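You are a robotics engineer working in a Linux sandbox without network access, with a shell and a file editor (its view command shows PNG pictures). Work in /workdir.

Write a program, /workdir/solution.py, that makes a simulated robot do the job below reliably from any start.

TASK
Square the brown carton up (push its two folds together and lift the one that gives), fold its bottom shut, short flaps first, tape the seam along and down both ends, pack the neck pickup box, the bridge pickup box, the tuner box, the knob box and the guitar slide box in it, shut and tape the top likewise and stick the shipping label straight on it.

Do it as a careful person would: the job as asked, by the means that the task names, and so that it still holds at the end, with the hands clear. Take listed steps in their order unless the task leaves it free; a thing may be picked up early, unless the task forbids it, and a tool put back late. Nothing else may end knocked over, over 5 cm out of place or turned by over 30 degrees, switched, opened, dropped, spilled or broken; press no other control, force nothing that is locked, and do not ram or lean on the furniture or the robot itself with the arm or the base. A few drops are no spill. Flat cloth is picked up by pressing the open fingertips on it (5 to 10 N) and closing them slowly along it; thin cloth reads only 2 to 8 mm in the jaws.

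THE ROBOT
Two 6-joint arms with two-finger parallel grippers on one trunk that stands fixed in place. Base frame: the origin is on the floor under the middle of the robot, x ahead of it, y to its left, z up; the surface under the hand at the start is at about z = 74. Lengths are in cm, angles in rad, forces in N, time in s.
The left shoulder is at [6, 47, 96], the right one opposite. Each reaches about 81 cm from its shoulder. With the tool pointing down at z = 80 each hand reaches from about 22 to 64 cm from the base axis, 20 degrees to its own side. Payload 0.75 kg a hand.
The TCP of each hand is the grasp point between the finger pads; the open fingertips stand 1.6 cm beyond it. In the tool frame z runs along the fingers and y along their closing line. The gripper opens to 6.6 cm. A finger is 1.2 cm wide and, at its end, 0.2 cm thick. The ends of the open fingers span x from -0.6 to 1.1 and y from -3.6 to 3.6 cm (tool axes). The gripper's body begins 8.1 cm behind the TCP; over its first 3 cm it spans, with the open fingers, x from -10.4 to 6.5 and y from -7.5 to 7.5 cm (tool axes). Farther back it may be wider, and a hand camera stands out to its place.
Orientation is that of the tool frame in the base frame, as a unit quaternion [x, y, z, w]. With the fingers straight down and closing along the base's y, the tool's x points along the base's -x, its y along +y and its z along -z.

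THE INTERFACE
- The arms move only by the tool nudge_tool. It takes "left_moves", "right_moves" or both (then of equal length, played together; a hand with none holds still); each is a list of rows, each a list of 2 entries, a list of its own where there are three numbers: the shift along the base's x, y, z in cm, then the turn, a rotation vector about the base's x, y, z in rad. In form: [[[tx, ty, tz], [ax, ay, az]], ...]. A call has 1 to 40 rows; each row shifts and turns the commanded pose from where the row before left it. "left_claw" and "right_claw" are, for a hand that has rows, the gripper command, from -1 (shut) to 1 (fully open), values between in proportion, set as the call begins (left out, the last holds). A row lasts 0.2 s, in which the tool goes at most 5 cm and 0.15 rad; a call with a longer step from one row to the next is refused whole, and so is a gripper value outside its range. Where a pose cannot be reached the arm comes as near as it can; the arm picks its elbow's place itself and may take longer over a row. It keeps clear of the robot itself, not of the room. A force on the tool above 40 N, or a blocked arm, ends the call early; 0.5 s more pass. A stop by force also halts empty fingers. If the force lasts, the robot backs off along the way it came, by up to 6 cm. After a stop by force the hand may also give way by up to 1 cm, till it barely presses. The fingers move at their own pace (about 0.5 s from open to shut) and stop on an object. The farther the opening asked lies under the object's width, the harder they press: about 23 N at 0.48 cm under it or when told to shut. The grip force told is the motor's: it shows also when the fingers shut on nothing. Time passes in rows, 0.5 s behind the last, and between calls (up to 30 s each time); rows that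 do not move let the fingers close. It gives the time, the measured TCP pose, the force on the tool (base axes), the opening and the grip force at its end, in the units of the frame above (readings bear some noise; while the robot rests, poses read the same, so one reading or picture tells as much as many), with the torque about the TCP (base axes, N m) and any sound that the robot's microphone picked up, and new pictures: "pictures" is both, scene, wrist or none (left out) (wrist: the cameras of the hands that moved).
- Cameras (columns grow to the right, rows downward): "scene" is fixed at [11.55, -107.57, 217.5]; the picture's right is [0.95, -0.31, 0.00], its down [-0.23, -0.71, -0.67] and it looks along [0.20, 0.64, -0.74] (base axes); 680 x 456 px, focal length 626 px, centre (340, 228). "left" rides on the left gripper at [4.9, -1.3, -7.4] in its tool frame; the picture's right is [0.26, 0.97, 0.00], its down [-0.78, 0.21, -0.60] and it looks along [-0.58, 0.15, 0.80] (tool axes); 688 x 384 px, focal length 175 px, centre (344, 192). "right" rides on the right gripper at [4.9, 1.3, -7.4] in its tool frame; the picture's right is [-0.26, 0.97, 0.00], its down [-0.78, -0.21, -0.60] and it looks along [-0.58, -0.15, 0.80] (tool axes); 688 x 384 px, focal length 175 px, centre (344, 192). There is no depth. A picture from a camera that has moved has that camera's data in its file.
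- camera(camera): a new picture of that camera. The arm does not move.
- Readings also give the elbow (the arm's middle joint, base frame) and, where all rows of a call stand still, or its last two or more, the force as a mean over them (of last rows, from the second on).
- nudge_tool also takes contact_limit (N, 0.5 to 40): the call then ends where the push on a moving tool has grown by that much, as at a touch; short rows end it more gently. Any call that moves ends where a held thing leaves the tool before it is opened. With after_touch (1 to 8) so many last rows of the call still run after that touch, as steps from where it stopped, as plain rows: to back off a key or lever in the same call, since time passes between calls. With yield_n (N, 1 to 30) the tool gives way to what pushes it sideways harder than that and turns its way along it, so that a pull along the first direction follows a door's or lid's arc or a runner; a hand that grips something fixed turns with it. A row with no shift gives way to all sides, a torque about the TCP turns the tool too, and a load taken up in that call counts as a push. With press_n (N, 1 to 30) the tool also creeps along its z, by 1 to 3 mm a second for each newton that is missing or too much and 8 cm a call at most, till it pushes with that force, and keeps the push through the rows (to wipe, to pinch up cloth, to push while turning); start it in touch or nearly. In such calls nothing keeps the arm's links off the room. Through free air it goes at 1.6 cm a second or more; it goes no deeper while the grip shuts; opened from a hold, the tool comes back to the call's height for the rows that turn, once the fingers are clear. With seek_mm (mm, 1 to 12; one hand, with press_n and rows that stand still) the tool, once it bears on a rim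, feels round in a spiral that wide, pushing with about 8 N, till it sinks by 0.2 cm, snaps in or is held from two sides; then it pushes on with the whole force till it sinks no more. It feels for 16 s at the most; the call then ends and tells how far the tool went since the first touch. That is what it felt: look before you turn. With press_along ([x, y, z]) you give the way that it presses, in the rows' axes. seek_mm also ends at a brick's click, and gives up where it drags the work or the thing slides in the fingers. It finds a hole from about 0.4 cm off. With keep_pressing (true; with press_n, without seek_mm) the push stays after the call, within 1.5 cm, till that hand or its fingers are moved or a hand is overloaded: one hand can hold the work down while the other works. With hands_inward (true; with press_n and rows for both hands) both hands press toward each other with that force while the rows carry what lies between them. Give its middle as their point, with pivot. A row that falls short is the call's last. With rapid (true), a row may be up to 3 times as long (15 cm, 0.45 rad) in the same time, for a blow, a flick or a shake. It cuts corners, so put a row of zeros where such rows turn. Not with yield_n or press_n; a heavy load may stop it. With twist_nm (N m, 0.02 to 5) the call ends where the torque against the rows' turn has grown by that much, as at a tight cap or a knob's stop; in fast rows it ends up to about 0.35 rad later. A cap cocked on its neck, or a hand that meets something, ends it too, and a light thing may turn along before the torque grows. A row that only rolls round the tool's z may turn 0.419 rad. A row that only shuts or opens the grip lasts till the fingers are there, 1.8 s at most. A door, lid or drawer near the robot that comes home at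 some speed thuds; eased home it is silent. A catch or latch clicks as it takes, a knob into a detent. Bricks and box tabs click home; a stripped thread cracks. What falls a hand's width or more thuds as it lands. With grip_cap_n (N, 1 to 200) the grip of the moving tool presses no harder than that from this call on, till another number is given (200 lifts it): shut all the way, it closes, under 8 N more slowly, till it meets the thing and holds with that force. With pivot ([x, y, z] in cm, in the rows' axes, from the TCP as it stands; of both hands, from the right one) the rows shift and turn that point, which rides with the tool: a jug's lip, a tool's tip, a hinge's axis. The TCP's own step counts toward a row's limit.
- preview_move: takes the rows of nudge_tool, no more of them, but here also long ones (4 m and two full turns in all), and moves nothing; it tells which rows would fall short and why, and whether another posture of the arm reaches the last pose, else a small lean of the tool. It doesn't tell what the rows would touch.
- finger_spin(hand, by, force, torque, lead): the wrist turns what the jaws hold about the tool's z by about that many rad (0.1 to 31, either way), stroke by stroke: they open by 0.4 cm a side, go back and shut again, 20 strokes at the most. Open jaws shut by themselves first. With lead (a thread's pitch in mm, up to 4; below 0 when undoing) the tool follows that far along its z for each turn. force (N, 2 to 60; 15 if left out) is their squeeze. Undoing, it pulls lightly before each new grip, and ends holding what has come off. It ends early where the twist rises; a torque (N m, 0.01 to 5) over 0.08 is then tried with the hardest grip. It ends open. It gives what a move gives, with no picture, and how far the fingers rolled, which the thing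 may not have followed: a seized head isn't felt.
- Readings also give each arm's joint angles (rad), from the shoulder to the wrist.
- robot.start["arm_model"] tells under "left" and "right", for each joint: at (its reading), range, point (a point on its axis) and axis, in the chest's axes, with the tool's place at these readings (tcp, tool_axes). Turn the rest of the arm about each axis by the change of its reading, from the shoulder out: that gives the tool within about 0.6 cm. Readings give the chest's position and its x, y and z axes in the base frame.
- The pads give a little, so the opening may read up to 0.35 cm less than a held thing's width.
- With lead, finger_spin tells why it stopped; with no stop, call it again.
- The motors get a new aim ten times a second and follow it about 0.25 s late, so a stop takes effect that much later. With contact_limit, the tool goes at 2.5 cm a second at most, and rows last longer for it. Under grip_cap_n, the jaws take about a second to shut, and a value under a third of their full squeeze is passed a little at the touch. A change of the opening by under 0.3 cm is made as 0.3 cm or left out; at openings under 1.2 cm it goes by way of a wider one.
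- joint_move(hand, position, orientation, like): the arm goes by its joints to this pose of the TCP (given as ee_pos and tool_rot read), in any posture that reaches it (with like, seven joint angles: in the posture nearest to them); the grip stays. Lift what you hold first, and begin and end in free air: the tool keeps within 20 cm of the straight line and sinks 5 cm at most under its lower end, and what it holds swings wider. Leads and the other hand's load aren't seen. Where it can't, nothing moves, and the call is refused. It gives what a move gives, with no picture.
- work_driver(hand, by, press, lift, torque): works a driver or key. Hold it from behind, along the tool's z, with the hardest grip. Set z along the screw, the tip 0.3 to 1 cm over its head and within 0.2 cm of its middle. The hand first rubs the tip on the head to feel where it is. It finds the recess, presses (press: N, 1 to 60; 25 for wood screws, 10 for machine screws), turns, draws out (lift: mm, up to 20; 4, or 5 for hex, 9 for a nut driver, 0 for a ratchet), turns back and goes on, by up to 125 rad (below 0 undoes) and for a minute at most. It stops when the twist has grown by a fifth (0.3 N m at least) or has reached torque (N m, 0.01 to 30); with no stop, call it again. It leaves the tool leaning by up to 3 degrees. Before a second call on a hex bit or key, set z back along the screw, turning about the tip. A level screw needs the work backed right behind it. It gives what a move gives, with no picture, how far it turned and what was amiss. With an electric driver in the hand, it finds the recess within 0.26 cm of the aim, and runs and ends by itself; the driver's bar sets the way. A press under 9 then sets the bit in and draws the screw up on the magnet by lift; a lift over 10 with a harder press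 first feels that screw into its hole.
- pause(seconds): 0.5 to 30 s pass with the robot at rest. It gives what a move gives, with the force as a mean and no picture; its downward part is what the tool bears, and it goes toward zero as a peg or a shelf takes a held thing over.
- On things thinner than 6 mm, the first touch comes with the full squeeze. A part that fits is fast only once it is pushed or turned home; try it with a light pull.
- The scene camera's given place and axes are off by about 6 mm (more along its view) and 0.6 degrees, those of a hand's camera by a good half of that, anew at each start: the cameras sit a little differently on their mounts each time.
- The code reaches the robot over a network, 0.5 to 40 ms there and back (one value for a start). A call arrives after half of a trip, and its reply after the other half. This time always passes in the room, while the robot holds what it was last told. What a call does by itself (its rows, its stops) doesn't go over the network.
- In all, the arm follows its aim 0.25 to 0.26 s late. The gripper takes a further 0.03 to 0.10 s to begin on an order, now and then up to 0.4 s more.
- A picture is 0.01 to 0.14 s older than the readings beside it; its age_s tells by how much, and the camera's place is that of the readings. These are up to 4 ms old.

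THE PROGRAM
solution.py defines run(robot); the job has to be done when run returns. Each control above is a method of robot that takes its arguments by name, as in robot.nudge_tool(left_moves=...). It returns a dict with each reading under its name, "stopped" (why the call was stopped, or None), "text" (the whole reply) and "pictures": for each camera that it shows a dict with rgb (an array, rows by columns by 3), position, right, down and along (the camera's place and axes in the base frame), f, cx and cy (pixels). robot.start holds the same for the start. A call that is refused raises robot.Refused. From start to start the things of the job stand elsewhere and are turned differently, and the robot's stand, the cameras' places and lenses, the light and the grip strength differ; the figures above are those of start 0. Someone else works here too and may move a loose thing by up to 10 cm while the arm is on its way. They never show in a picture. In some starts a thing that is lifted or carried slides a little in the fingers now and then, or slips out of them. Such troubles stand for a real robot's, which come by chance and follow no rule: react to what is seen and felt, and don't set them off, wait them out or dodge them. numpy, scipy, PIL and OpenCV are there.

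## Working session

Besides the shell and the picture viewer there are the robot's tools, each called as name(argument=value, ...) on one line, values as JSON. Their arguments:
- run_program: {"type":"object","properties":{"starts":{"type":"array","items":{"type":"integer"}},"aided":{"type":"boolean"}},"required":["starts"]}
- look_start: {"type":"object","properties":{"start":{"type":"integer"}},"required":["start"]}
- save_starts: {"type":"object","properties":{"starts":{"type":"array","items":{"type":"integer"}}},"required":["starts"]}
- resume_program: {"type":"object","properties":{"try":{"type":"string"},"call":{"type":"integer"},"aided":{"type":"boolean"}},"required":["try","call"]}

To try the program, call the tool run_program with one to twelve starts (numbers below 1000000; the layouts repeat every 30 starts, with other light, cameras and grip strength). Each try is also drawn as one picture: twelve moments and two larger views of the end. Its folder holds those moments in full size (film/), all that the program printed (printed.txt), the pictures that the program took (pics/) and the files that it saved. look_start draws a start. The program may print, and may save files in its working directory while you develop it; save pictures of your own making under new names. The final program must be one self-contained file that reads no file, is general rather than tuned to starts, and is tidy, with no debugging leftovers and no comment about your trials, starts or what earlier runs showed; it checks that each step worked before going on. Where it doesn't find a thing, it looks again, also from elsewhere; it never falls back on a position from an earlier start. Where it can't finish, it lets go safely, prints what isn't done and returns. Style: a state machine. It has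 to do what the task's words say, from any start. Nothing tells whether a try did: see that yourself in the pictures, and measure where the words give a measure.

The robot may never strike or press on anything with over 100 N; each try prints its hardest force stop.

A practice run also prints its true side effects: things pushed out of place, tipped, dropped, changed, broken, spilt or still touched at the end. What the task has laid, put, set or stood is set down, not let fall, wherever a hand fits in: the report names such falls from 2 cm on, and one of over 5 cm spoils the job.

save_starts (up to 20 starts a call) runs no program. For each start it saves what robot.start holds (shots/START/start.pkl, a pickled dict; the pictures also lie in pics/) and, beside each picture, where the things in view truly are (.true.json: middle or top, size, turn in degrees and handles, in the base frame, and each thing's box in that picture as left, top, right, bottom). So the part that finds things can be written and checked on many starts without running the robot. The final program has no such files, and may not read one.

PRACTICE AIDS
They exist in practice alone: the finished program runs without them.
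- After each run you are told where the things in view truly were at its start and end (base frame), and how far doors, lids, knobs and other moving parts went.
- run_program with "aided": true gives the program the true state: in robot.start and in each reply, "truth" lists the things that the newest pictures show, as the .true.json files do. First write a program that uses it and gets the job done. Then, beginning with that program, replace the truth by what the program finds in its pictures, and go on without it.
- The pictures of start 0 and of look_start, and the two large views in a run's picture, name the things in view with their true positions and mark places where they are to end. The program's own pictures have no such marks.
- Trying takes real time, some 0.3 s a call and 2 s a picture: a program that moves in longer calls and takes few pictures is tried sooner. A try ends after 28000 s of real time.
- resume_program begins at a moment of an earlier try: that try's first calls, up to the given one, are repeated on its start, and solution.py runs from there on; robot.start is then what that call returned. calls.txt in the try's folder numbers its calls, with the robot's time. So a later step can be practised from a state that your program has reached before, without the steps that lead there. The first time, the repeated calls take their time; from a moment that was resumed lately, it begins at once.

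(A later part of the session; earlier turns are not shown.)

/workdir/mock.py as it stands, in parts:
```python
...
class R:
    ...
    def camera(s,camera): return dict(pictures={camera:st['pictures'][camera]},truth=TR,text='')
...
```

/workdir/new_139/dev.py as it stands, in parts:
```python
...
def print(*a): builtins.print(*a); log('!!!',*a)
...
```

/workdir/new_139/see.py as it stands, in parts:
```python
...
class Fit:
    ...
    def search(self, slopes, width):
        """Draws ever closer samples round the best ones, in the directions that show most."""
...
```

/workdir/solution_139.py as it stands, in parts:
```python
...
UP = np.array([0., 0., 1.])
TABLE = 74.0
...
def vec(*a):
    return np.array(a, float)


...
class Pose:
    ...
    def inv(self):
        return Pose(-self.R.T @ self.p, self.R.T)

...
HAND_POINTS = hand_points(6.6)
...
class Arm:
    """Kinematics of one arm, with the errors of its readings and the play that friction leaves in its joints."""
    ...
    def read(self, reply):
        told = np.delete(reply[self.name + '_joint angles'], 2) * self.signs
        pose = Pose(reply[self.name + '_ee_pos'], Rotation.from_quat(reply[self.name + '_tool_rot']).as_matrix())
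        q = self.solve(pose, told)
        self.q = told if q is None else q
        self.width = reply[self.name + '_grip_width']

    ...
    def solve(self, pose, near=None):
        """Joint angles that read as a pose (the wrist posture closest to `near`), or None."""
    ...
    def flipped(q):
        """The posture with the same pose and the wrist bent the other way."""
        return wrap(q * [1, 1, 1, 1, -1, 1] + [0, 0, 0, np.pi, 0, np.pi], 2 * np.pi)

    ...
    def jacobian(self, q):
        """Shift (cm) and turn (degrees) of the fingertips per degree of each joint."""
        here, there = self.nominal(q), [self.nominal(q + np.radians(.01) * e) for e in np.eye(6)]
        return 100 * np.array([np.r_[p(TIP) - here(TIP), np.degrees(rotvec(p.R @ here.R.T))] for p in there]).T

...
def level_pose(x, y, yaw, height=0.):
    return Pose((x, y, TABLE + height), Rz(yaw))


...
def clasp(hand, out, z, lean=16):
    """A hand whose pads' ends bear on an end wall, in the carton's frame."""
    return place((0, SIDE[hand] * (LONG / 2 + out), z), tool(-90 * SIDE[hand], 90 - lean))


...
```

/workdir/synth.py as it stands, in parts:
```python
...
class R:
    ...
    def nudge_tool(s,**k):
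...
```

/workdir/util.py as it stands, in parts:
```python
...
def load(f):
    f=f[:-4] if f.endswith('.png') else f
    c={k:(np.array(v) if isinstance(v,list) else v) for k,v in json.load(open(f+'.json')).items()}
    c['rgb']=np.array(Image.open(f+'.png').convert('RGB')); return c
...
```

View /workdir/v.png

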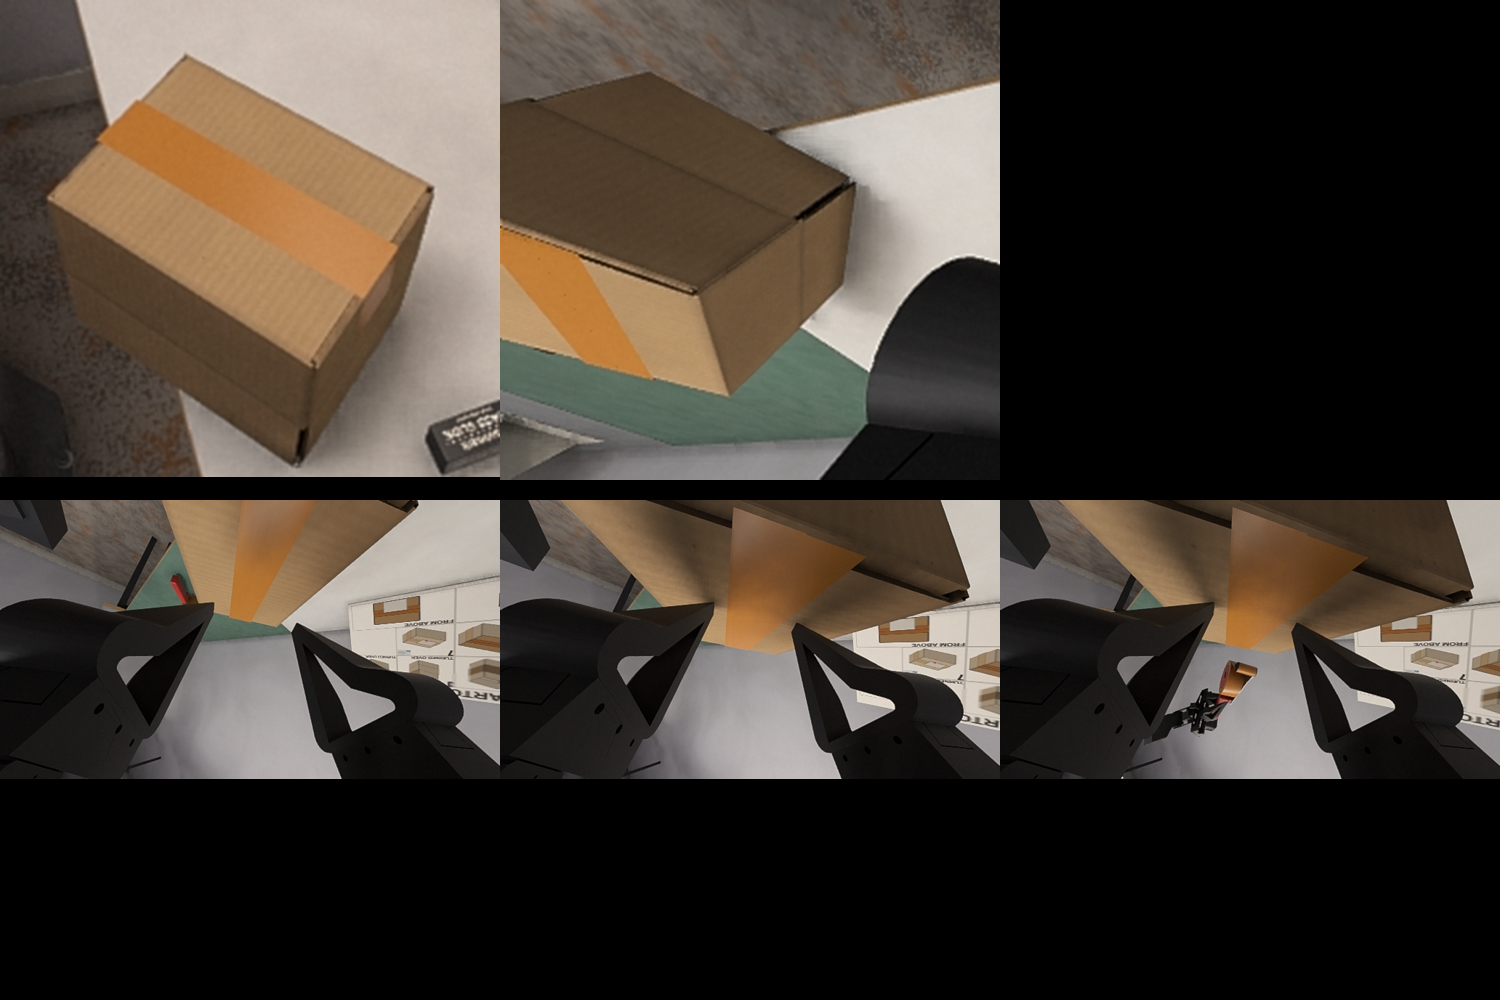

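```bash
cd /workdir && cat > t.py <<'E'
exec(open('solution_139.py').read())
np.set_printoptions(precision=2,suppress=True,linewidth=200)
arm=Arm('left')
for lean in (14,20):
  for z in (92,88,84,81,78.6):
    P=level_pose(41,0,0)+UP*(z-TABLE)
    p=P@(clasp('left',-2.25,-1,lean)+vec(0,0,2.4))
    q=arm.solve(p); q=arm.flipped(q)
    J=arm.jacobian(q); J=np.vstack([J[:3]*np.degrees(.01),J[3:]])
    pts=p(HAND_POINTS)
    print(lean,z,q,'low %.1f'%pts[:,2].min(),pts[pts[:,2].argmin()],np.abs(np.linalg.inv(J.T)[:3]).sum(0))
E
python3 t.py; tail -c 1500 runs/139_start117/calls.txt | head -3; sed -n 346,358p runs/139_start117/calls.txt
```

```text
14 92 [-0.45  0.44  1.94  1.41 -1.08 -0.78] low 89.2 [38.5  20.   89.17] [3.43 5.46 6.07 4.59 2.63 5.9 ]
14 88 [-0.45  0.54  1.94  1.36 -1.1  -0.66] low 85.2 [38.5  20.   85.17] [3.43 5.34 5.89 4.7  2.36 5.91]
14 84 [-0.45  0.65  1.93  1.31 -1.12 -0.56] low 81.2 [38.5  20.   81.17] [3.43 5.16 6.31 4.7  2.05 5.84]
14 81 [-0.45  0.74  1.91  1.28 -1.14 -0.49] low 78.2 [38.5  20.   78.17] [3.43 5.01 6.62 4.65 2.14 5.75]
14 78.6 [-0.45  0.81  1.88  1.26 -1.16 -0.44] low 75.8 [38.5  20.   75.77] [3.43 4.88 6.87 4.59 2.18 5.65]
20 92 [-0.47  0.4   1.92  1.53 -1.   -0.9 ] low 90.3 [38.5  20.38 90.34] [3.43 5.51 6.36 4.74 2.6  6.31]
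20 88 [-0.47  0.49  1.93  1.46 -1.   -0.77] low 86.3 [38.5  20.38 86.34] [3.42 5.42 5.94 4.98 2.43 6.38]
20 84 [-0.47  0.6   1.92  1.4  -1.02 -0.65] low 82.3 [38.5  20.38 82.34] [3.42 5.28 6.15 5.08 2.19 6.35]
20 81 [-0.47  0.68  1.91  1.36 -1.03 -0.58] low 79.3 [38.5  20.38 79.34] [3.42 5.14 6.47 5.07 1.97 6.27]
20 78.6 [-0.47  0.75  1.89  1.33 -1.04 -0.52] low 76.9 [38.5  20.38 76.94] [3.42 5.02 6.71 5.03 1.88 6.17]
654 1125.6 s nudge_tool
655 1125.6 s camera
656 1125.6 s camera
346 605.7 s nudge_tool
347 614.2 s nudge_tool
348 616.6 s nudge_tool
349 616.6 s camera
350 616.6 s camera
351 616.6 s camera
352 618.4 s nudge_tool
353 620.6 s nudge_tool
354 622.1 s nudge_tool
355 623.6 s nudge_tool
356 624.4 s nudge_tool
357 626.9 s nudge_tool
358 629.8 s nudge_tool
```

```bash
cd /workdir && cat > solution.py <<'E'
import numpy as np
def run(robot):
    def show(o):
        print('%.1f'%o['time_s'],[ (np.round(o[h+'_ee_pos'],1).tolist(),np.round(o[h+'_wrist_force']).tolist()) for h in ('left','right')],np.round(o['left_joint angles'],2).tolist(),o.get('stopped'))
    show(robot.start)
    o=robot.nudge_tool(left_moves=[[[0,0,-1],[0,0,0]]]*6,right_moves=[[[0,0,-1],[0,0,0]]]*6); show(o)
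    for i in range(7):
        o=robot.nudge_tool(left_moves=[[[0,0,-1],[0,0,0]]],right_moves=[[[0,0,-1],[0,0,0]]]); show(o)
        if o.get('stopped') or i in (2,6):
            for c in ('scene','left','right'): t=robot.camera(camera=c)
            print(o['text'][-300:])
            if o.get('stopped'): break
E
```

```text
(no output)
```

resume_program(try="139_start117", call=352, aided=true)

```text
start 117: the program ran to its end; ended at 621 s after 5 calls; force stops 1, the hardest at 40 N; side effects: ship carton left top is still touched; ship carton does not stay where it was left; picture: runs/140_start117/film.png
truly, at the start (base frame, cm): neck pickup box middle [40.5, 34.8, 75.8], turned 169.0 degrees; brown carton inside top [49.3, 19.0, 82.3], turned -90.0 degrees; bridge pickup box middle [42.3, 53.6, 75.8], turned -56.0 degrees; tuner box middle [55.9, 59.8, 75.7], turned 168.0 degrees; knob box middle [55.4, 38.9, 75.3], turned -163.0 degrees; guitar slide box middle [55.8, -34.4, 75.5], turned -177.0 degrees; shipping label middle [64.3, 43.0, 81.5], turned -90.0 degrees; brown carton back bottom flap middle [44.7, 3.0, 75.1], turned to 0.0 degrees (shut 90.0, open 0.0); brown carton right bottom flap middle [45.1, 0.0, 74.5], turned to -0.0 degrees (shut 90.0, open 0.0); brown carton front bottom flap middle [44.7, 19.0, 74.2], turned to 0.0 degrees (shut 90.0, open 0.0); brown carton left bottom flap middle [45.1, 22.0, 74.8], turned to 0.0 degrees (shut 90.0, open 0.0); brown carton back wall middle [53.8, 3.0, 75.1], turned to 178.0 degrees (shut 90.0, open 0.0); brown carton right wall middle [53.8, 0.0, 74.5], turned to 2.0 degrees (shut 90.0, open 0.0); brown carton left wall middle [53.8, 22.0, 74.8], turned to 2.0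 degrees (shut 90.0, open 0.0); brown carton back top flap middle [62.9, 3.0, 75.1], turned to 0.0 degrees (shut 90.0, open 0.0); brown carton right top flap middle [62.5, 0.0, 74.5], turned to -0.0 degrees (shut 90.0, open 0.0)
truly, at the end (base frame, cm): brown carton middle [49.6, 3.4, 80.8], turned -92.0 degrees; neck pickup box middle [40.5, 35.1, 75.8], turned 172.0 degrees; bridge pickup box middle [42.3, 53.6, 75.8], turned -56.0 degrees; tuner box middle [55.9, 59.8, 75.7], turned 168.0 degrees; knob box middle [55.4, 38.9, 75.3], turned -163.0 degrees; guitar slide box middle [55.8, -34.4, 75.5], turned -177.0 degrees; shipping label middle [64.3, 43.0, 81.5], turned -90.0 degrees; brown carton right top flap middle [41.0, -5.9, 91.1], turned to 1.3 degrees (shut 90.0, open 0.0); brown carton right wall middle [40.9, -7.3, 82.5], turned to 89.7 degrees (shut 90.0, open 0.0); brown carton left top flap middle [41.8, 14.0, 87.5], turned to 29.7 degrees (shut 90.0, open 0.0); brown carton back top flap middle [33.2, 5.4, 89.8], turned to -1.0 degrees (shut 90.0, open 0.0); brown carton front top flap middle [49.5, 4.8, 89.8], turned to 1.3 degrees (shut 90.0, open 0.0); brown carton right bottom flap middle [41.1, -4.0, 77.3], turned to 89.8 degrees (shut 90.0, open 0.0); brown carton back wall middle [33.2, 4.0, 80.8], turned to 90.3 degrees (shut 90.0, open 0.0); brown carton left wall middle [41.9, 14.8, 79.1], turned to 89.7 degrees (shut 90.0, open 0.0); brown carton left bottom flap middle [41.7, 10.0, 75.1], turned to 89.8 degrees (shut 90.0, open 0.0)
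truly, parts that move: brown carton back bottom flap turns from 90 (shut) to 0 (open) degrees: 0 at the start, 0 to 90.3 on the way, 90.1 at the end; brown carton right bottom flap turns from 90 (shut) to 0 (open) degrees: -0 at the start, -22.5 to 101.6 on the way, 89.8 at the end; brown carton front bottom flap turns from 90 (shut) to 0 (open) degrees: 0 at the start, -0.1 to 90.3 on the way, 90.1 at the end; brown carton left bottom flap turns from 90 (shut) to 0 (open) degrees: 0 at the start, -23.4 to 106.7 on the way, 89.8 at the end; brown carton back wall turns from 90 (shut) to 0 (open) degrees: 178 at the start, 45 to 178 on the way, 90.3 at the end; brown carton right wall turns from 90 (shut) to 0 (open) degrees: 2 at the start, 2 to 135 on the way, 89.7 at the end; brown carton left wall turns from 90 (shut) to 0 (open) degrees: 2 at the start, 2 to 135 on the way, 89.7 at the end; brown carton back top flap turns from 90 (shut) to 0 (open) degrees: 0 at the start, -1 to 2.5 on the way, -1 at the end
618.4 [([41.3, 10.7, 94.2], [6.0, -3.0, -4.0]), ([40.6, -10.4, 94.2], [5.0, 3.0, -5.0])] [0.46, 0.4, 0.0, 1.92, -1.5, -0.99, 0.86] None
620.1 [([41.5, 9.8, 93.0], [-9.0, 3.0, 32.0]), ([41.0, -10.6, 89.7], [1.0, -1.0, 4.0])] [0.48, 0.46, 0.0, 1.93, -1.36, -1.03, 0.71] None
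621.1 [([41.6, 9.5, 92.4], [-0.0, -1.0, 4.0]), ([40.9, -10.6, 88.5], [0.0, -1.0, -2.0])] [0.48, 0.49, 0.0, 1.93, -1.34, -1.04, 0.69] stopped in row 1 (left hand): the force on the tool passed its limit at 40 N (the readings are from after the stop); the commanded pose is now the measured one
on: [-0.01, -0.01, 96.02]
chest axes: [[1.0, 0.0, 0.0001], [0.0, 1.0, 0.0001], [-0.0001, -0.0001, 1.0]]
stops so far: 1, the hardest at 40 N
stopped in row 1 (left hand): the force on the tool passed its limit at 40 N (the readings are from after the stop); the commanded pose is now the measured one
```

View /workdir/runs/140_start117/film.png

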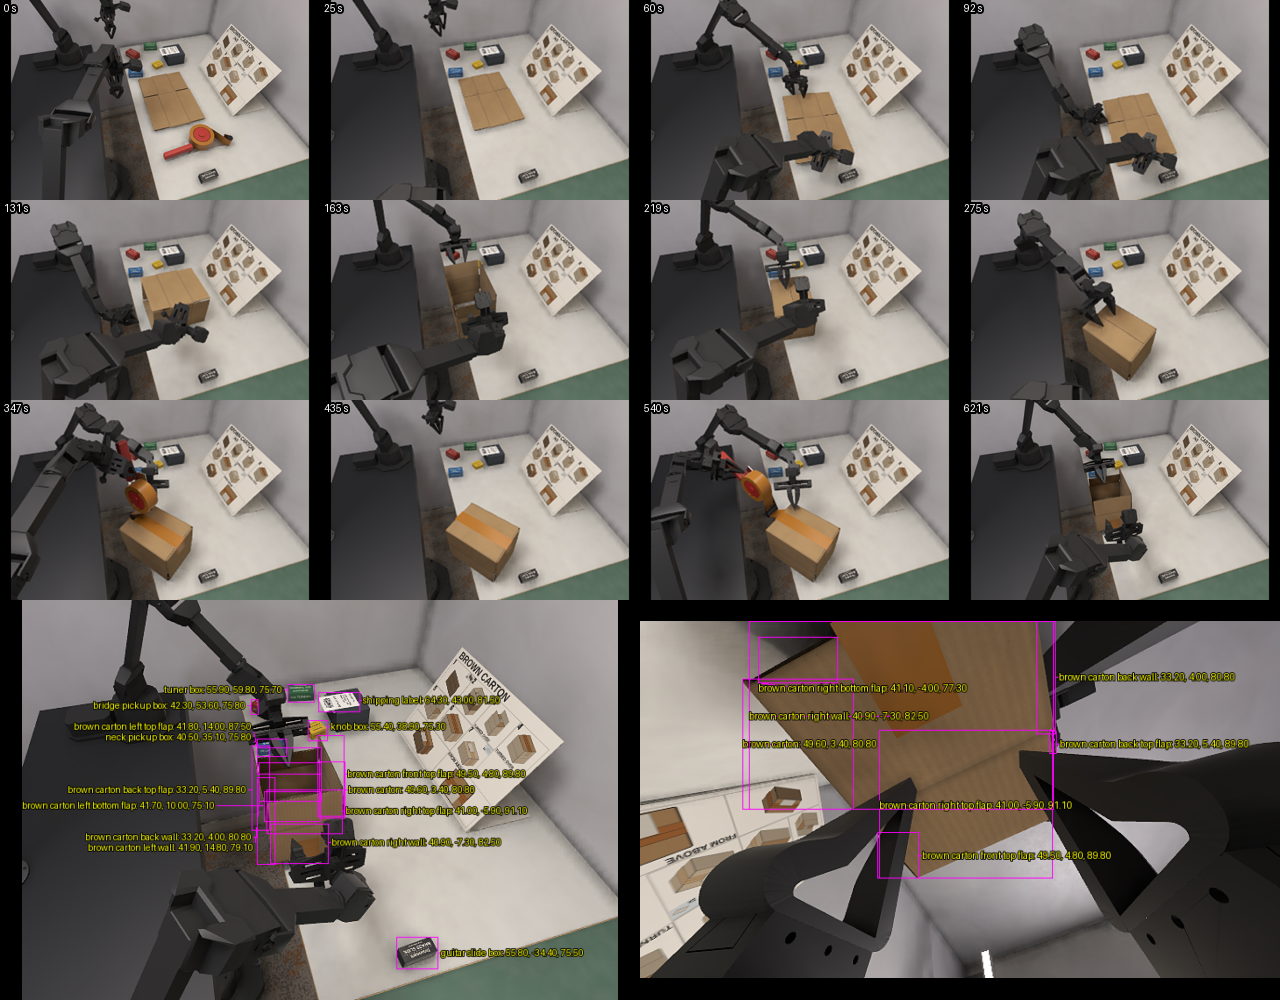

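```bash
cd /workdir && cat new/eyes.py; grep -n "LONG" new/things.py | head -5; cat new/handle.py
```

```text
STAND = Pose((0, 0, 41.5)), (32, 130, 83)
REST = {'left': place((36, 36, 102), tool(-25, 10)), 'right': place((26, -64, 95), tool(-40, 20))}
VANTAGES = [{'left': REST['left'], 'right': place((38, -24, 102), tool(25, 10))},
            {'left': place((42, 32, 100), tool(25, 0)), 'right': place((36, -44, 100), tool(25, 0))},
            {'left': place((48, 32, 100), tool(-45, 20)), 'right': place((48, -38, 100), tool(25, 20))},
            {'left': place((42, 38, 100), tool(-45, 0)), 'right': place((48, -26, 100), tool(45, 0))}]


class Eyes(Body):
    """The robot with its cameras, and what it has seen."""

    def __init__(self, robot):
        super().__init__(robot)
        self.errors, self.tints, self.views = Errors(self.arm), {}, []
        self.flat, self.gun, self.label, self.items, self.carton = Tube(), Gun(), the_label(), the_items(), None

    def look(self, *cameras, loaded=()):
        """New views, with the arms left out of them. A `loaded` hand bears on something, which bends its arm."""
        views = []
        for camera in cameras or CAMERAS:
            view = View(self.robot.camera(camera=camera)['pictures'][camera], camera, self.arm)
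            view.site, view.unrest = self.errors.site(view), 3.5 if camera in loaded else 1
            view.error = self.errors.predict([view])[0]
            for arm in self.arm.values():
                for piece in arm.pieces() if arm is not view.arm else ():
                    view.hide(piece)
            if camera not in self.tints:
                self.tints[camera] = view.table_tint()
            view.balance(self.tints[camera])
            views.append(view)
        return views

    def best_fit(self, shape, guesses, spread, views, bar=.3):
        """The best of the fits from several guesses, or None where none of them is borne out."""
        fits = [Fit(shape, guess, spread, views, self.errors, bar) for guess in guesses]
        return max((fit for fit in fits if fit.merit > 3 and fit.quality > bar + .06), key=lambda fit: fit.merit, default=None)

    def learn(self, fit):
        """Corrects the arms and cameras by a clear sighting."""
        if fit.quality > .48:
            self.errors.learn(fit.views, *fit.lesson())
        for view in fit.views:
            view.error = self.errors.predict([view])[0]

    def pick_out(self, thing, views):
        """Finds a thing anywhere in the views, or more faintly where it was last; gives its pose, or None."""
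        for view in views if self.carton else ():
            view.hide(self.carton.corners())
        last = [figures_of(thing.pose)] if thing.pose else []
        fit = self.best_fit(thing.shape, thing.guesses(likely_places(views, *thing.search) + last), thing.leeway(), views)
        fit = fit or self.best_fit(thing.shape, thing.guesses(last), thing.leeway(), views, bar=.22)
        if fit:
            self.learn(fit)
            thing.adopt(fit.figures)
            return thing.pose

    def spot(self, thing, *cameras):
        """Where a thing is now, seen from where the hands are."""
        if not self.pick_out(thing, self.look(*cameras)):
            raise Failed('the %s is not to be seen' % thing.name)
        return thing.pose

    def rest(self, *hands, at=REST):
        """Takes hands up and out of the way."""
        hands = hands or HANDS
        for h in hands:
            if self.arm[h].aim[4] < 0:
                self.swing(h, REST[h], 1)
        self.travel(95, **{h: at[h] for h in hands})

    def find(self, thing, *hands):
        """Looks for a thing from where the hands are, then from other places with the free `hands`."""
        for vantage in [None] + VANTAGES:
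            if vantage:
                self.rest(*hands, at=vantage)
            if self.pick_out(thing, self.look('scene', *hands)):
                return thing.pose
        raise Failed('the %s is not to be found' % thing.name)

    def close_on(self, thing, hover, *hands):
        """Has the hands `hover` at a thing, and again if it turns out to have moved; gives its pose."""
        for _ in range(4):
            expected = thing.pose
            hover(expected)
            if not self.pick_out(thing, self.look('scene', *hands)):
                self.find(thing, *hands)
            elif np.linalg.norm(thing.pose.p - expected.p) < 1.5 and abs(wrap(thing.pose.yaw - expected.yaw, 180)) < 10:
                return thing.pose
        raise Failed('the %s keeps moving' % thing.name)

    def see_tube(self, *angles, loaded=()):
        """The angle of the lying carton's walls, looked for near the given ones."""
        guesses, views = [np.r_[figures_of(self.flat.pose), a] for a in angles], self.look(loaded=loaded)
        fit = self.best_fit(tube_faces, guesses, (1, 1, 3, 9), views) or self.best_fit(tube_faces, guesses, (4, 4, 12, 12), views)
        if not fit:
            raise Failed('the carton is not lying as it should')
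        self.learn(fit)
        self.flat.adopt(fit.figures)
        self.flat.angle = max(2., fit.figures[3])
        return self.flat.angle

    def see_wall(self):
        """Finds the wall on the left, where the table's white ends."""
        ys, score = np.arange(52, 90, .25), 0
        for view in self.look('scene', 'left'):
            shade = view.shades(np.stack(np.broadcast_arrays(np.arange(30., 76), ys[:, None], TABLE), -1))
            drop = shade[:-6] - shade[6:]
            score += np.nan_to_num(np.clip(3 * drop[..., 1] - 2 * drop[..., 2], -.1, .15) * (shade[:-6].mean(-1) > -.6)).mean(1)
        self.left.wall = ys[score.argmax() + 3] + 1

    def see_carton(self, *cameras, flaps=None, loaded=(), survey=False):
        """The frame of the upright carton, whose upper `flaps` are about as given. A `survey` tries all their angles."""
        carton, views = self.carton, self.look(*cameras, loaded=loaded)
        if flaps is not None:
            carton.upper = vec(*flaps)
        guess, spread = carton.figures(), carton.spread(1.3, 9)
        fit = self.best_fit(carton.shape, [guess], spread, views)
        if not fit or fit.quality < .5:
            places = likely_places(views, CARD, ringed(WIDE, LONG), carton.frame.p[2] + 3, BOTH_HALVES, np.arange(-60, 61, 15), 2)
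            places += [guess[:3] + (0, 0, turn) for turn in (-20, -10, 0, 10, 20)]
            fit = self.best_fit(carton.shape, [np.r_[p, guess[3:]] for p in places], carton.spread(2, 14), views)
            fit = fit or Fit(carton.shape, guess, carton.spread(.5, 5), views, self.errors, .3)
        if survey or fit.quality < .5:
            fit = self.best_fit(carton.shape, [self.scan_flaps(fit)], carton.spread(.5, 5), views)
        if not fit:
            raise Failed('the carton is not to be seen')
        self.learn(fit)
        carton.adopt(fit.figures)
        self.views = views
        return carton.frame

    def see_stance(self):
        """Finds the carton with one end shut, and whether that end is up, down or towards the robot."""
        views = self.look()
        places = likely_places(views, CARD, ringed(WIDE, LONG), TABLE + 15, BOTH_HALVES, np.arange(-60, 61, 15), 2)
        stances = [Carton(level_pose(*at, height), [upper] * 4, [90 - upper] * 4, tilt)
                   for at in places + [figures_of(self.carton.frame)]
                   for height, upper, tilt in ((ON_SKIRT, 90, 0), (ON_BOTTOM, 0, 0), (WIDE / 2, 0, 90))]
        fit = self.best_fit(Carton.shape, [stance.figures() for stance in stances], stances[0].spread(2, 3), views)
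        if not fit:
            raise Failed('the carton is not to be seen')
        self.carton = min(stances, key=lambda stance: abs(stance.frame.p[2] - fit.figures[3]))
        self.carton.adopt(fit.figures)

    def scan_flaps(self, fit):
        """The figures of a fit, with each upper flap at the angle that the views bear out best."""
        fit.apply()
        figures = fit.figures.copy()
        for k in (7, 8, 5, 6):
            def merit(angle):
                evidence, count = support(Carton.shape(np.r_[figures[:k], angle, figures[k + 1:]]), fit.views, 3)
                return evidence - .32 * count - 7 * (angle != figures[k])
            figures[k] = max([figures[k], *range(-60, 96, 7)], key=merit)
        return figures

    def obstacles(self, *others):
        """The boxes that hold the robot's stand, the wall and everything on the table but the `others`."""
        boxes = [box for thing in [self.flat, self.gun, self.label] + self.items if thing not in others for box in thing.boxes()]
        boxes += [STAND, (Pose((50, self.left.wall + 10, TABLE)), (200, 20, 200))]
        return boxes + ([(self.carton.frame, (29, 33, 22))] if self.carton else [])
5:LONG, WIDE, DEEP, FLAP = 22.6, 16.6, 10.1, 8.0


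# ---------------------------------------------------------------- moving the gun and the boxes

PARK = Pose((52, -64, TABLE + 2.9), Rz(-50))
PITCH = 8


class Handling(Eyes):
    """Picks things up and sets them down. `load` is the hand that holds something, and how to set that down."""
    load = grasp = gun_home = None

    def take_gun(self, grasps, bound_for):
        """Grips the gun with that one of the `grasps` which leaves the arm freest here and where the gun is bound for."""
        def ease(grasp):
            holds = [pose @ grasp + UP * z for pose in (self.gun.pose, bound_for) for z in (0, 10)]
            postures = map(self.right.solve, holds)
            return min(.3, *[-1 if q is None else min(self.right.margin(p), q[4]) for p, q in zip(holds, postures)])

        def hover(pose):
            self.grasp = max(grasps, key=ease)
            self.travel(87, right=pose @ self.grasp + UP * 4.5, right_claw=claw(5))
        self.find(self.gun, 'right')
        hold = self.close_on(self.gun, hover, 'right') @ self.grasp
        self.gun_home = self.gun_home or self.gun.pose
        self.gun.tumbled = True
        self.reach(right=[hold + UP * 3.5, hold], step=1)
        self.clamp('right', 1.5, 3, self.gun.name)
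        self.load = 'right', lambda: self.lay_gun(PARK)
        self.move(right=[hold + UP * 2, hold + UP * 7], step=1.5, holding=True)

    def lay_gun(self, spot):
        hold = spot @ self.grasp
        self.travel(84, right=hold + UP * 2, holding=True)
        self.press('right', 5, rows=16)
        self.grip(right=5)
        self.load, self.gun.pose, self.gun.tumbled = None, spot, False
        self.move(right=self.right.goal + UP * 7)

    def move_gun(self, spot):
        self.take_gun([Pose((-4.7, -1.78, .3), tool(0, tilt)) for tilt in (35, 28, 42, 20, 50, 12)], spot)
        self.lay_gun(spot)
        shift, turn = self.spot(self.gun, 'scene', 'right').gap(spot)
        self.rest('right')
        if shift > 3 or turn > .25:
            raise Failed('the tape gun is not where it should lie')

    def plan_grasp(self, item):
        """The plainest untried grasp of a box that is in reach and clear of the rest: the tool pose in the box's frame.

        A skewed grasp reaches farther; the closing fingers turn the box into line.
        """
        arm, height, obstacles = self.arm[item.hand], item.size[2], self.obstacles(item)
        least, best, out = np.inf, None, heading(item.pose.p - arm.shoulder)
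        for skew, turn in product((0, -12, 12, -22, 22), (0, 180, 90, 270)):
            length, width = item.size[:2][::-1 if turn % 180 else 1]
            twist, points = abs(wrap(item.pose.yaw + turn - out)), hand_points(min(6.6, width + 2))
            if twist > 135 or width > 5.7 or skew and best:
                continue
            for along, pitch, lean in product(np.linspace(-1, 1, 5) * (length / 2 - 1.9), (8, 2, 14, -4, 20, -12, 32, 45),
                                              sorted(range(-30, 31, 6), key=abs)):
                cost = twist / 60 + 2 * (width > length) + along ** 2 / 2 + ((pitch - PITCH) / 6) ** 2 + (lean / 8) ** 2
                if cost > least:
                    continue
                depth = .1 + abs(lean) / 40 + abs(pitch - PITCH) / 50
                grasp = Pose(R=Rz(turn)) @ Pose((along, 0, height / 2 - depth), Rz(skew) @ Rx(lean) @ tool(0, pitch))
                grasp += UP * max(0, .35 - height / 2 - grasp(points)[:, 2].min())
                hold, bite = item.pose @ grasp, height / 2 - grasp(TIP)[2] - width / 2 * np.tan(np.radians(abs(lean)))
                if bite < .6 or min(map(arm.margin, (hold, hold + UP * 4, back_off(hold, 8)))) < (.05 if skew else .08):
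                    continue
                cost += 30 * max(0, 1.4 - clearance(np.vstack([back_off(hold, by)(points) for by in (0, 2, 4)]), obstacles)) ** 2
                cost += sum(8 * max(0, 1 - hold.gap(other)[1] / .4) for other in item.tried)
                if cost < least:
                    least, best = cost, grasp
        if not best:
            raise Failed('the %s is out of reach' % item.name)
        return best

    def span(self, item):
        """The width of a box between the fingers."""
        return item.size[np.abs(self.grasp.R[:2, 1]).argmax()]

    def pick(self, item):
        """Takes a box off the table."""
        hand, arm = item.hand, self.arm[item.hand]

        def hover(pose):
            self.grasp = self.plan_grasp(item)
            opening = {hand + '_claw': claw(self.span(item) + 2)}
            self.travel(94 if self.carton else 87, **{hand: back_off(pose @ self.grasp, 8)}, **opening)
            self.reach(**{hand: back_off(pose @ self.grasp, 4.2)}, step=1.5)
        if item.tumbled:
            self.find(item, hand)
        origin = self.close_on(item, hover, hand)
        self.grasp = self.plan_grasp(item)
        hold = origin @ self.grasp
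        if hold.gap(arm.goal)[1] > .3:
            hover(origin)
        self.reach(**{hand: back_off(hold, 3.5)}, step=1.5)
        if self.spot(item, 'scene', hand).gap(origin)[0] > 1.5:
            raise Failed('the %s has moved' % item.name)
        item.tried.append(hold)
        self.move(**{hand: hold}, step=1)
        self.clamp(hand, self.span(item) - .8, self.span(item) + .9, item.name)
        self.load, item.tumbled, item.tried = (hand, lambda: self.set_down(item, origin)), True, []
        self.move(**{hand: [hold + UP * 1.5, back_off(hold, 6)]}, holding=True)

    def set_down(self, item, spot):
        hand, end = item.hand, spot @ self.grasp
        self.travel(94 if self.carton else 88, **{hand: end + UP * 4}, holding=True)
        self.move(**{hand: end + UP * .8}, holding=True)
        self.press(hand, 5, rows=6)
        self.grip(**{hand: self.span(item) + 1.6})
        self.load, item.pose = None, spot
        self.move(**{hand: [back_off(end, 4), back_off(end, 6) + UP * 5]})

    def free_spot(self, item, inner, shunned=None):
        """The nearest free spot for the held box: in easy reach, at least `inner` cm to its side, off the `shunned` points."""
        arm, side, obstacles = self.arm[item.hand], SIDE[item.hand], self.obstacles(item)
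        points, view = hand_points(min(6.6, self.span(item) + 2)), self.look('scene')[0]
        least, best = np.inf, None
        for x, y, turn in grid((36, inner, -60), (60, 56, 60), 13):
            p = vec(x, y * side, item.pose.p[2])
            spot = Pose(p, Rz(heading(p - arm.shoulder) + turn - heading(-self.grasp.R[:, 0])))
            cost = np.linalg.norm(p - item.pose.p) / 10 + (turn / 40) ** 2 + max(0, np.linalg.norm((p - arm.shoulder)[:2]) - 53)
            if cost > least or (item.corners(spot)[:, 1] * side).min() < inner or arm.margin(spot @ self.grasp + UP * 4) < .08:
                continue
            swept = np.vstack([back_off(spot @ self.grasp, by)(points) for by in (0, 4)])
            cost += 10 * max(0, 3 - clearance(item.corners(spot, 4), obstacles)) + 30 * max(0, 1.4 - clearance(swept, obstacles))
            cost += 0 if shunned is None else 10 * max(0, 2.5 - clearance(shunned, [(spot, item.size)]))
            cost += (view.at(item.corners(spot, 4) * (1, 1, 0) + TABLE * UP).mean(1) < -1.1).sum() / 4
            if cost < least:
                least, best = cost, spot
        if not best:
            raise Failed('there is no room for the %s' % item.name)
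        return best

    def move_aside(self, item, inner, shunned):
        self.pick(item)
        self.set_down(item, self.free_spot(item, inner, shunned))
        self.spot(item, 'scene', item.hand)
        item.tumbled = False
        self.rest(item.hand)
```

```bash
cd /workdir && cat > lagsheet.py <<'E'
import sys,glob,json,re
from PIL import Image, ImageDraw
rows=[]
for d in sorted(glob.glob('runs/%s_start*'%sys.argv[1])):
    for f in sorted(glob.glob(d+'/pics/*_left.json')):
        j=json.load(open(f))
        if j['down'][2]>.85 and j['position'][2]>88 and j['along'][1]<-.85 and abs(j['position'][1]-21.5)<3:
            n=int(re.search(r'(\d+)_left',f).group(1)); g=d+'/pics/%03d_right.json'%(n+1)
            print(d,n,j['position'],json.load(open(g))['position'])
            rows.append((d,f.replace('json','png'),g.replace('json','png')))
W=Image.new('RGB',(1600,224*((len(rows)+1)//2)))
for i,(d,a,b) in enumerate(rows):
    for k,f in enumerate((a,b)):
        im=Image.open(f).resize((400,224)); ImageDraw.Draw(im).text((3,3),d[-3:],fill='red'); W.paste(im,(800*(i%2)+400*k,224*(i//2)))
W.save('v.png')
E
python3 lagsheet.py 139
```

```text
runs/139_start112 130 [29.71, 23.14, 99.8] [41.78, -16.43, 94.85]
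runs/139_start112 292 [41.08, 21.33, 92.02] [43.18, -21.79, 91.25]
runs/139_start112 455 [27.13, 22.13, 91.91] [43.72, -16.15, 87.23]
runs/139_start113 161 [30.4, 23.94, 99.98] [41.02, -16.57, 94.89]
runs/139_start113 315 [41.21, 21.42, 91.58] [43.06, -21.96, 92.07]
runs/139_start113 482 [25.23, 21.83, 91.97] [43.0, -16.3, 87.31]
runs/139_start113 515 [32.83, 24.35, 95.75] [46.52, -22.81, 94.75]
runs/139_start113 518 [32.83, 24.38, 95.73] [46.5, -22.82, 94.79]
runs/139_start114 126 [30.78, 23.15, 100.46] [40.98, -16.99, 94.84]
runs/139_start114 175 [44.08, 23.68, 88.01] [37.63, -23.66, 87.29]
runs/139_start114 280 [41.24, 21.23, 92.66] [42.34, -21.71, 91.16]
runs/139_start114 437 [26.32, 22.12, 92.55] [41.82, -16.1, 86.91]
runs/139_start115 122 [39.89, 24.19, 97.45] [40.11, -24.66, 97.31]
runs/139_start115 128 [30.58, 23.05, 100.07] [40.49, -16.84, 94.75]
runs/139_start115 156 [36.42, 24.28, 99.75] [43.13, -16.2, 95.21]
runs/139_start115 282 [41.52, 21.14, 92.14] [42.1, -21.97, 91.84]
runs/139_start115 442 [26.63, 21.87, 92.16] [41.85, -16.27, 86.89]
runs/139_start115 474 [34.05, 24.04, 95.67] [45.75, -23.25, 94.46]
runs/139_start115 477 [34.01, 24.07, 95.66] [45.68, -23.28, 94.43]
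runs/139_start116 125 [40.62, 24.0, 96.83] [40.5, -24.97, 97.41]Traceback (most recent call last):
  File "/workdir/lagsheet.py", line 9, in <module>
    print(d,n,j['position'],json.load(open(g))['position'])
                                      ~~~~^^^
FileNotFoundError: [Errno 2] No such file or directory: 'runs/139_start116/pics/132_right.json'
```

View /workdir/v.png

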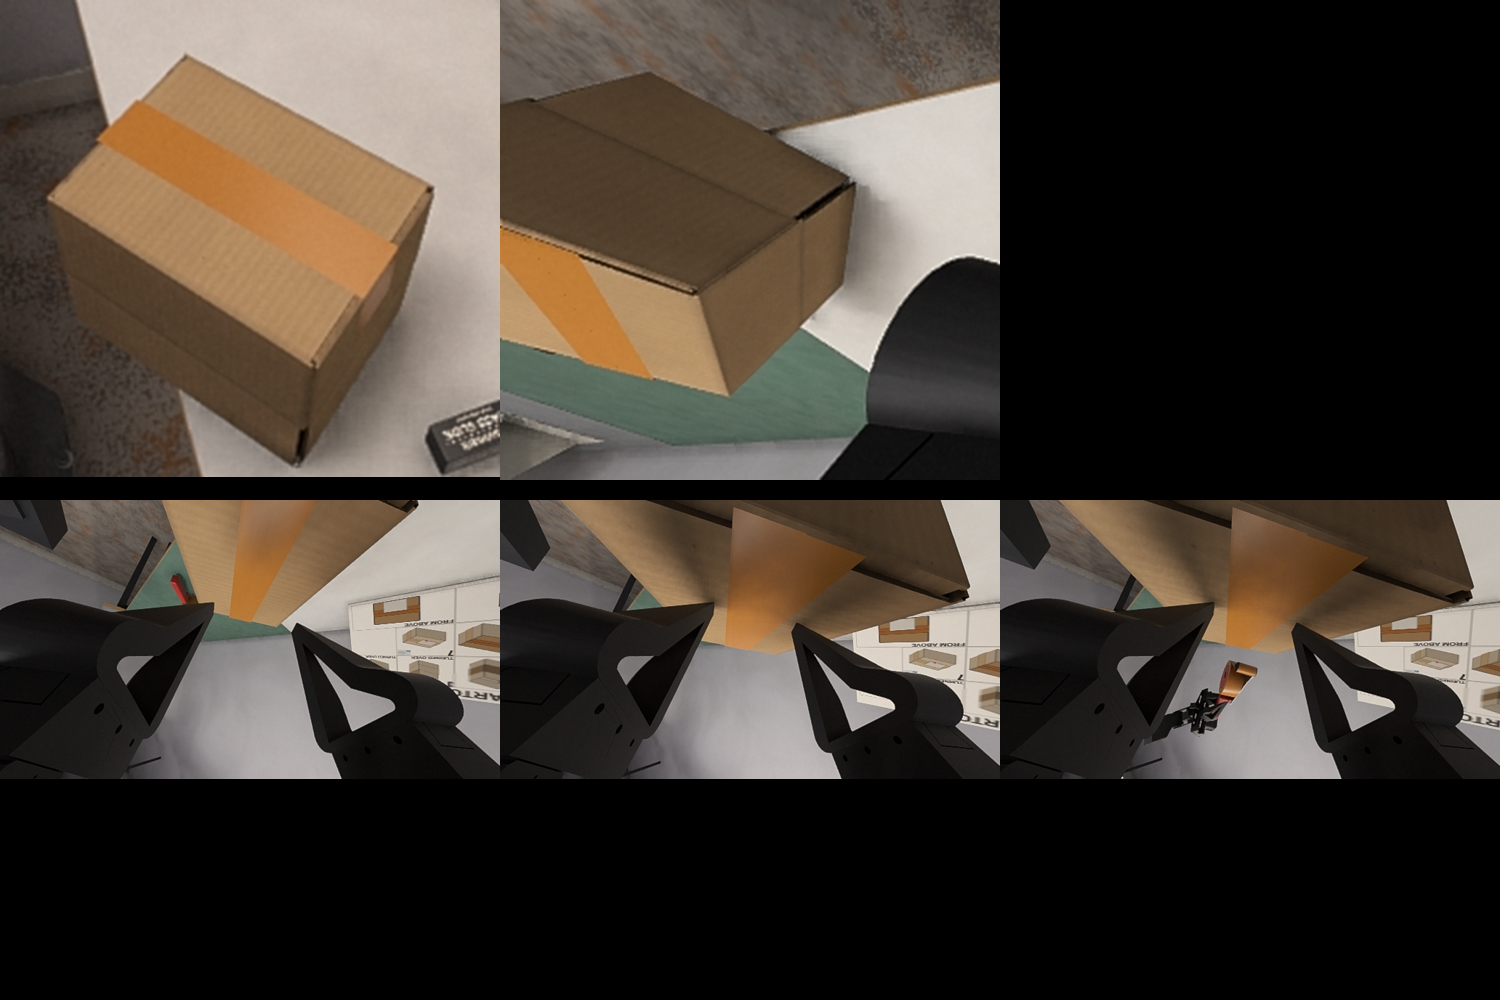

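```bash
cd /workdir && sed -i "s/and abs(j\['position'\]\[1\]-21.5)<3:/and abs(j['position'][1]-21.5)<1.5 and j['position'][0]>37 and 90<j['position'][2]<95:/" lagsheet.py && python3 lagsheet.py 139
```

```text
runs/139_start112 292 [41.08, 21.33, 92.02] [43.18, -21.79, 91.25]
runs/139_start113 315 [41.21, 21.42, 91.58] [43.06, -21.96, 92.07]
runs/139_start114 280 [41.24, 21.23, 92.66] [42.34, -21.71, 91.16]
runs/139_start115 282 [41.52, 21.14, 92.14] [42.1, -21.97, 91.84]
runs/139_start116 289 [41.11, 20.91, 91.63] [42.86, -22.16, 92.02]
runs/139_start117 378 [41.85, 21.79, 92.06] [42.3, -21.74, 91.72]
runs/139_start118 288 [41.65, 21.58, 91.92] [42.19, -21.66, 91.42]
runs/139_start119 285 [40.86, 20.72, 92.13] [41.83, -21.54, 90.5]
runs/139_start120 303 [40.81, 20.86, 91.92] [42.39, -22.14, 91.8]
runs/139_start121 290 [41.1, 21.14, 92.43] [41.34, -21.54, 91.64]
runs/139_start123 288 [40.92, 21.13, 92.05] [42.37, -21.84, 91.63]
```

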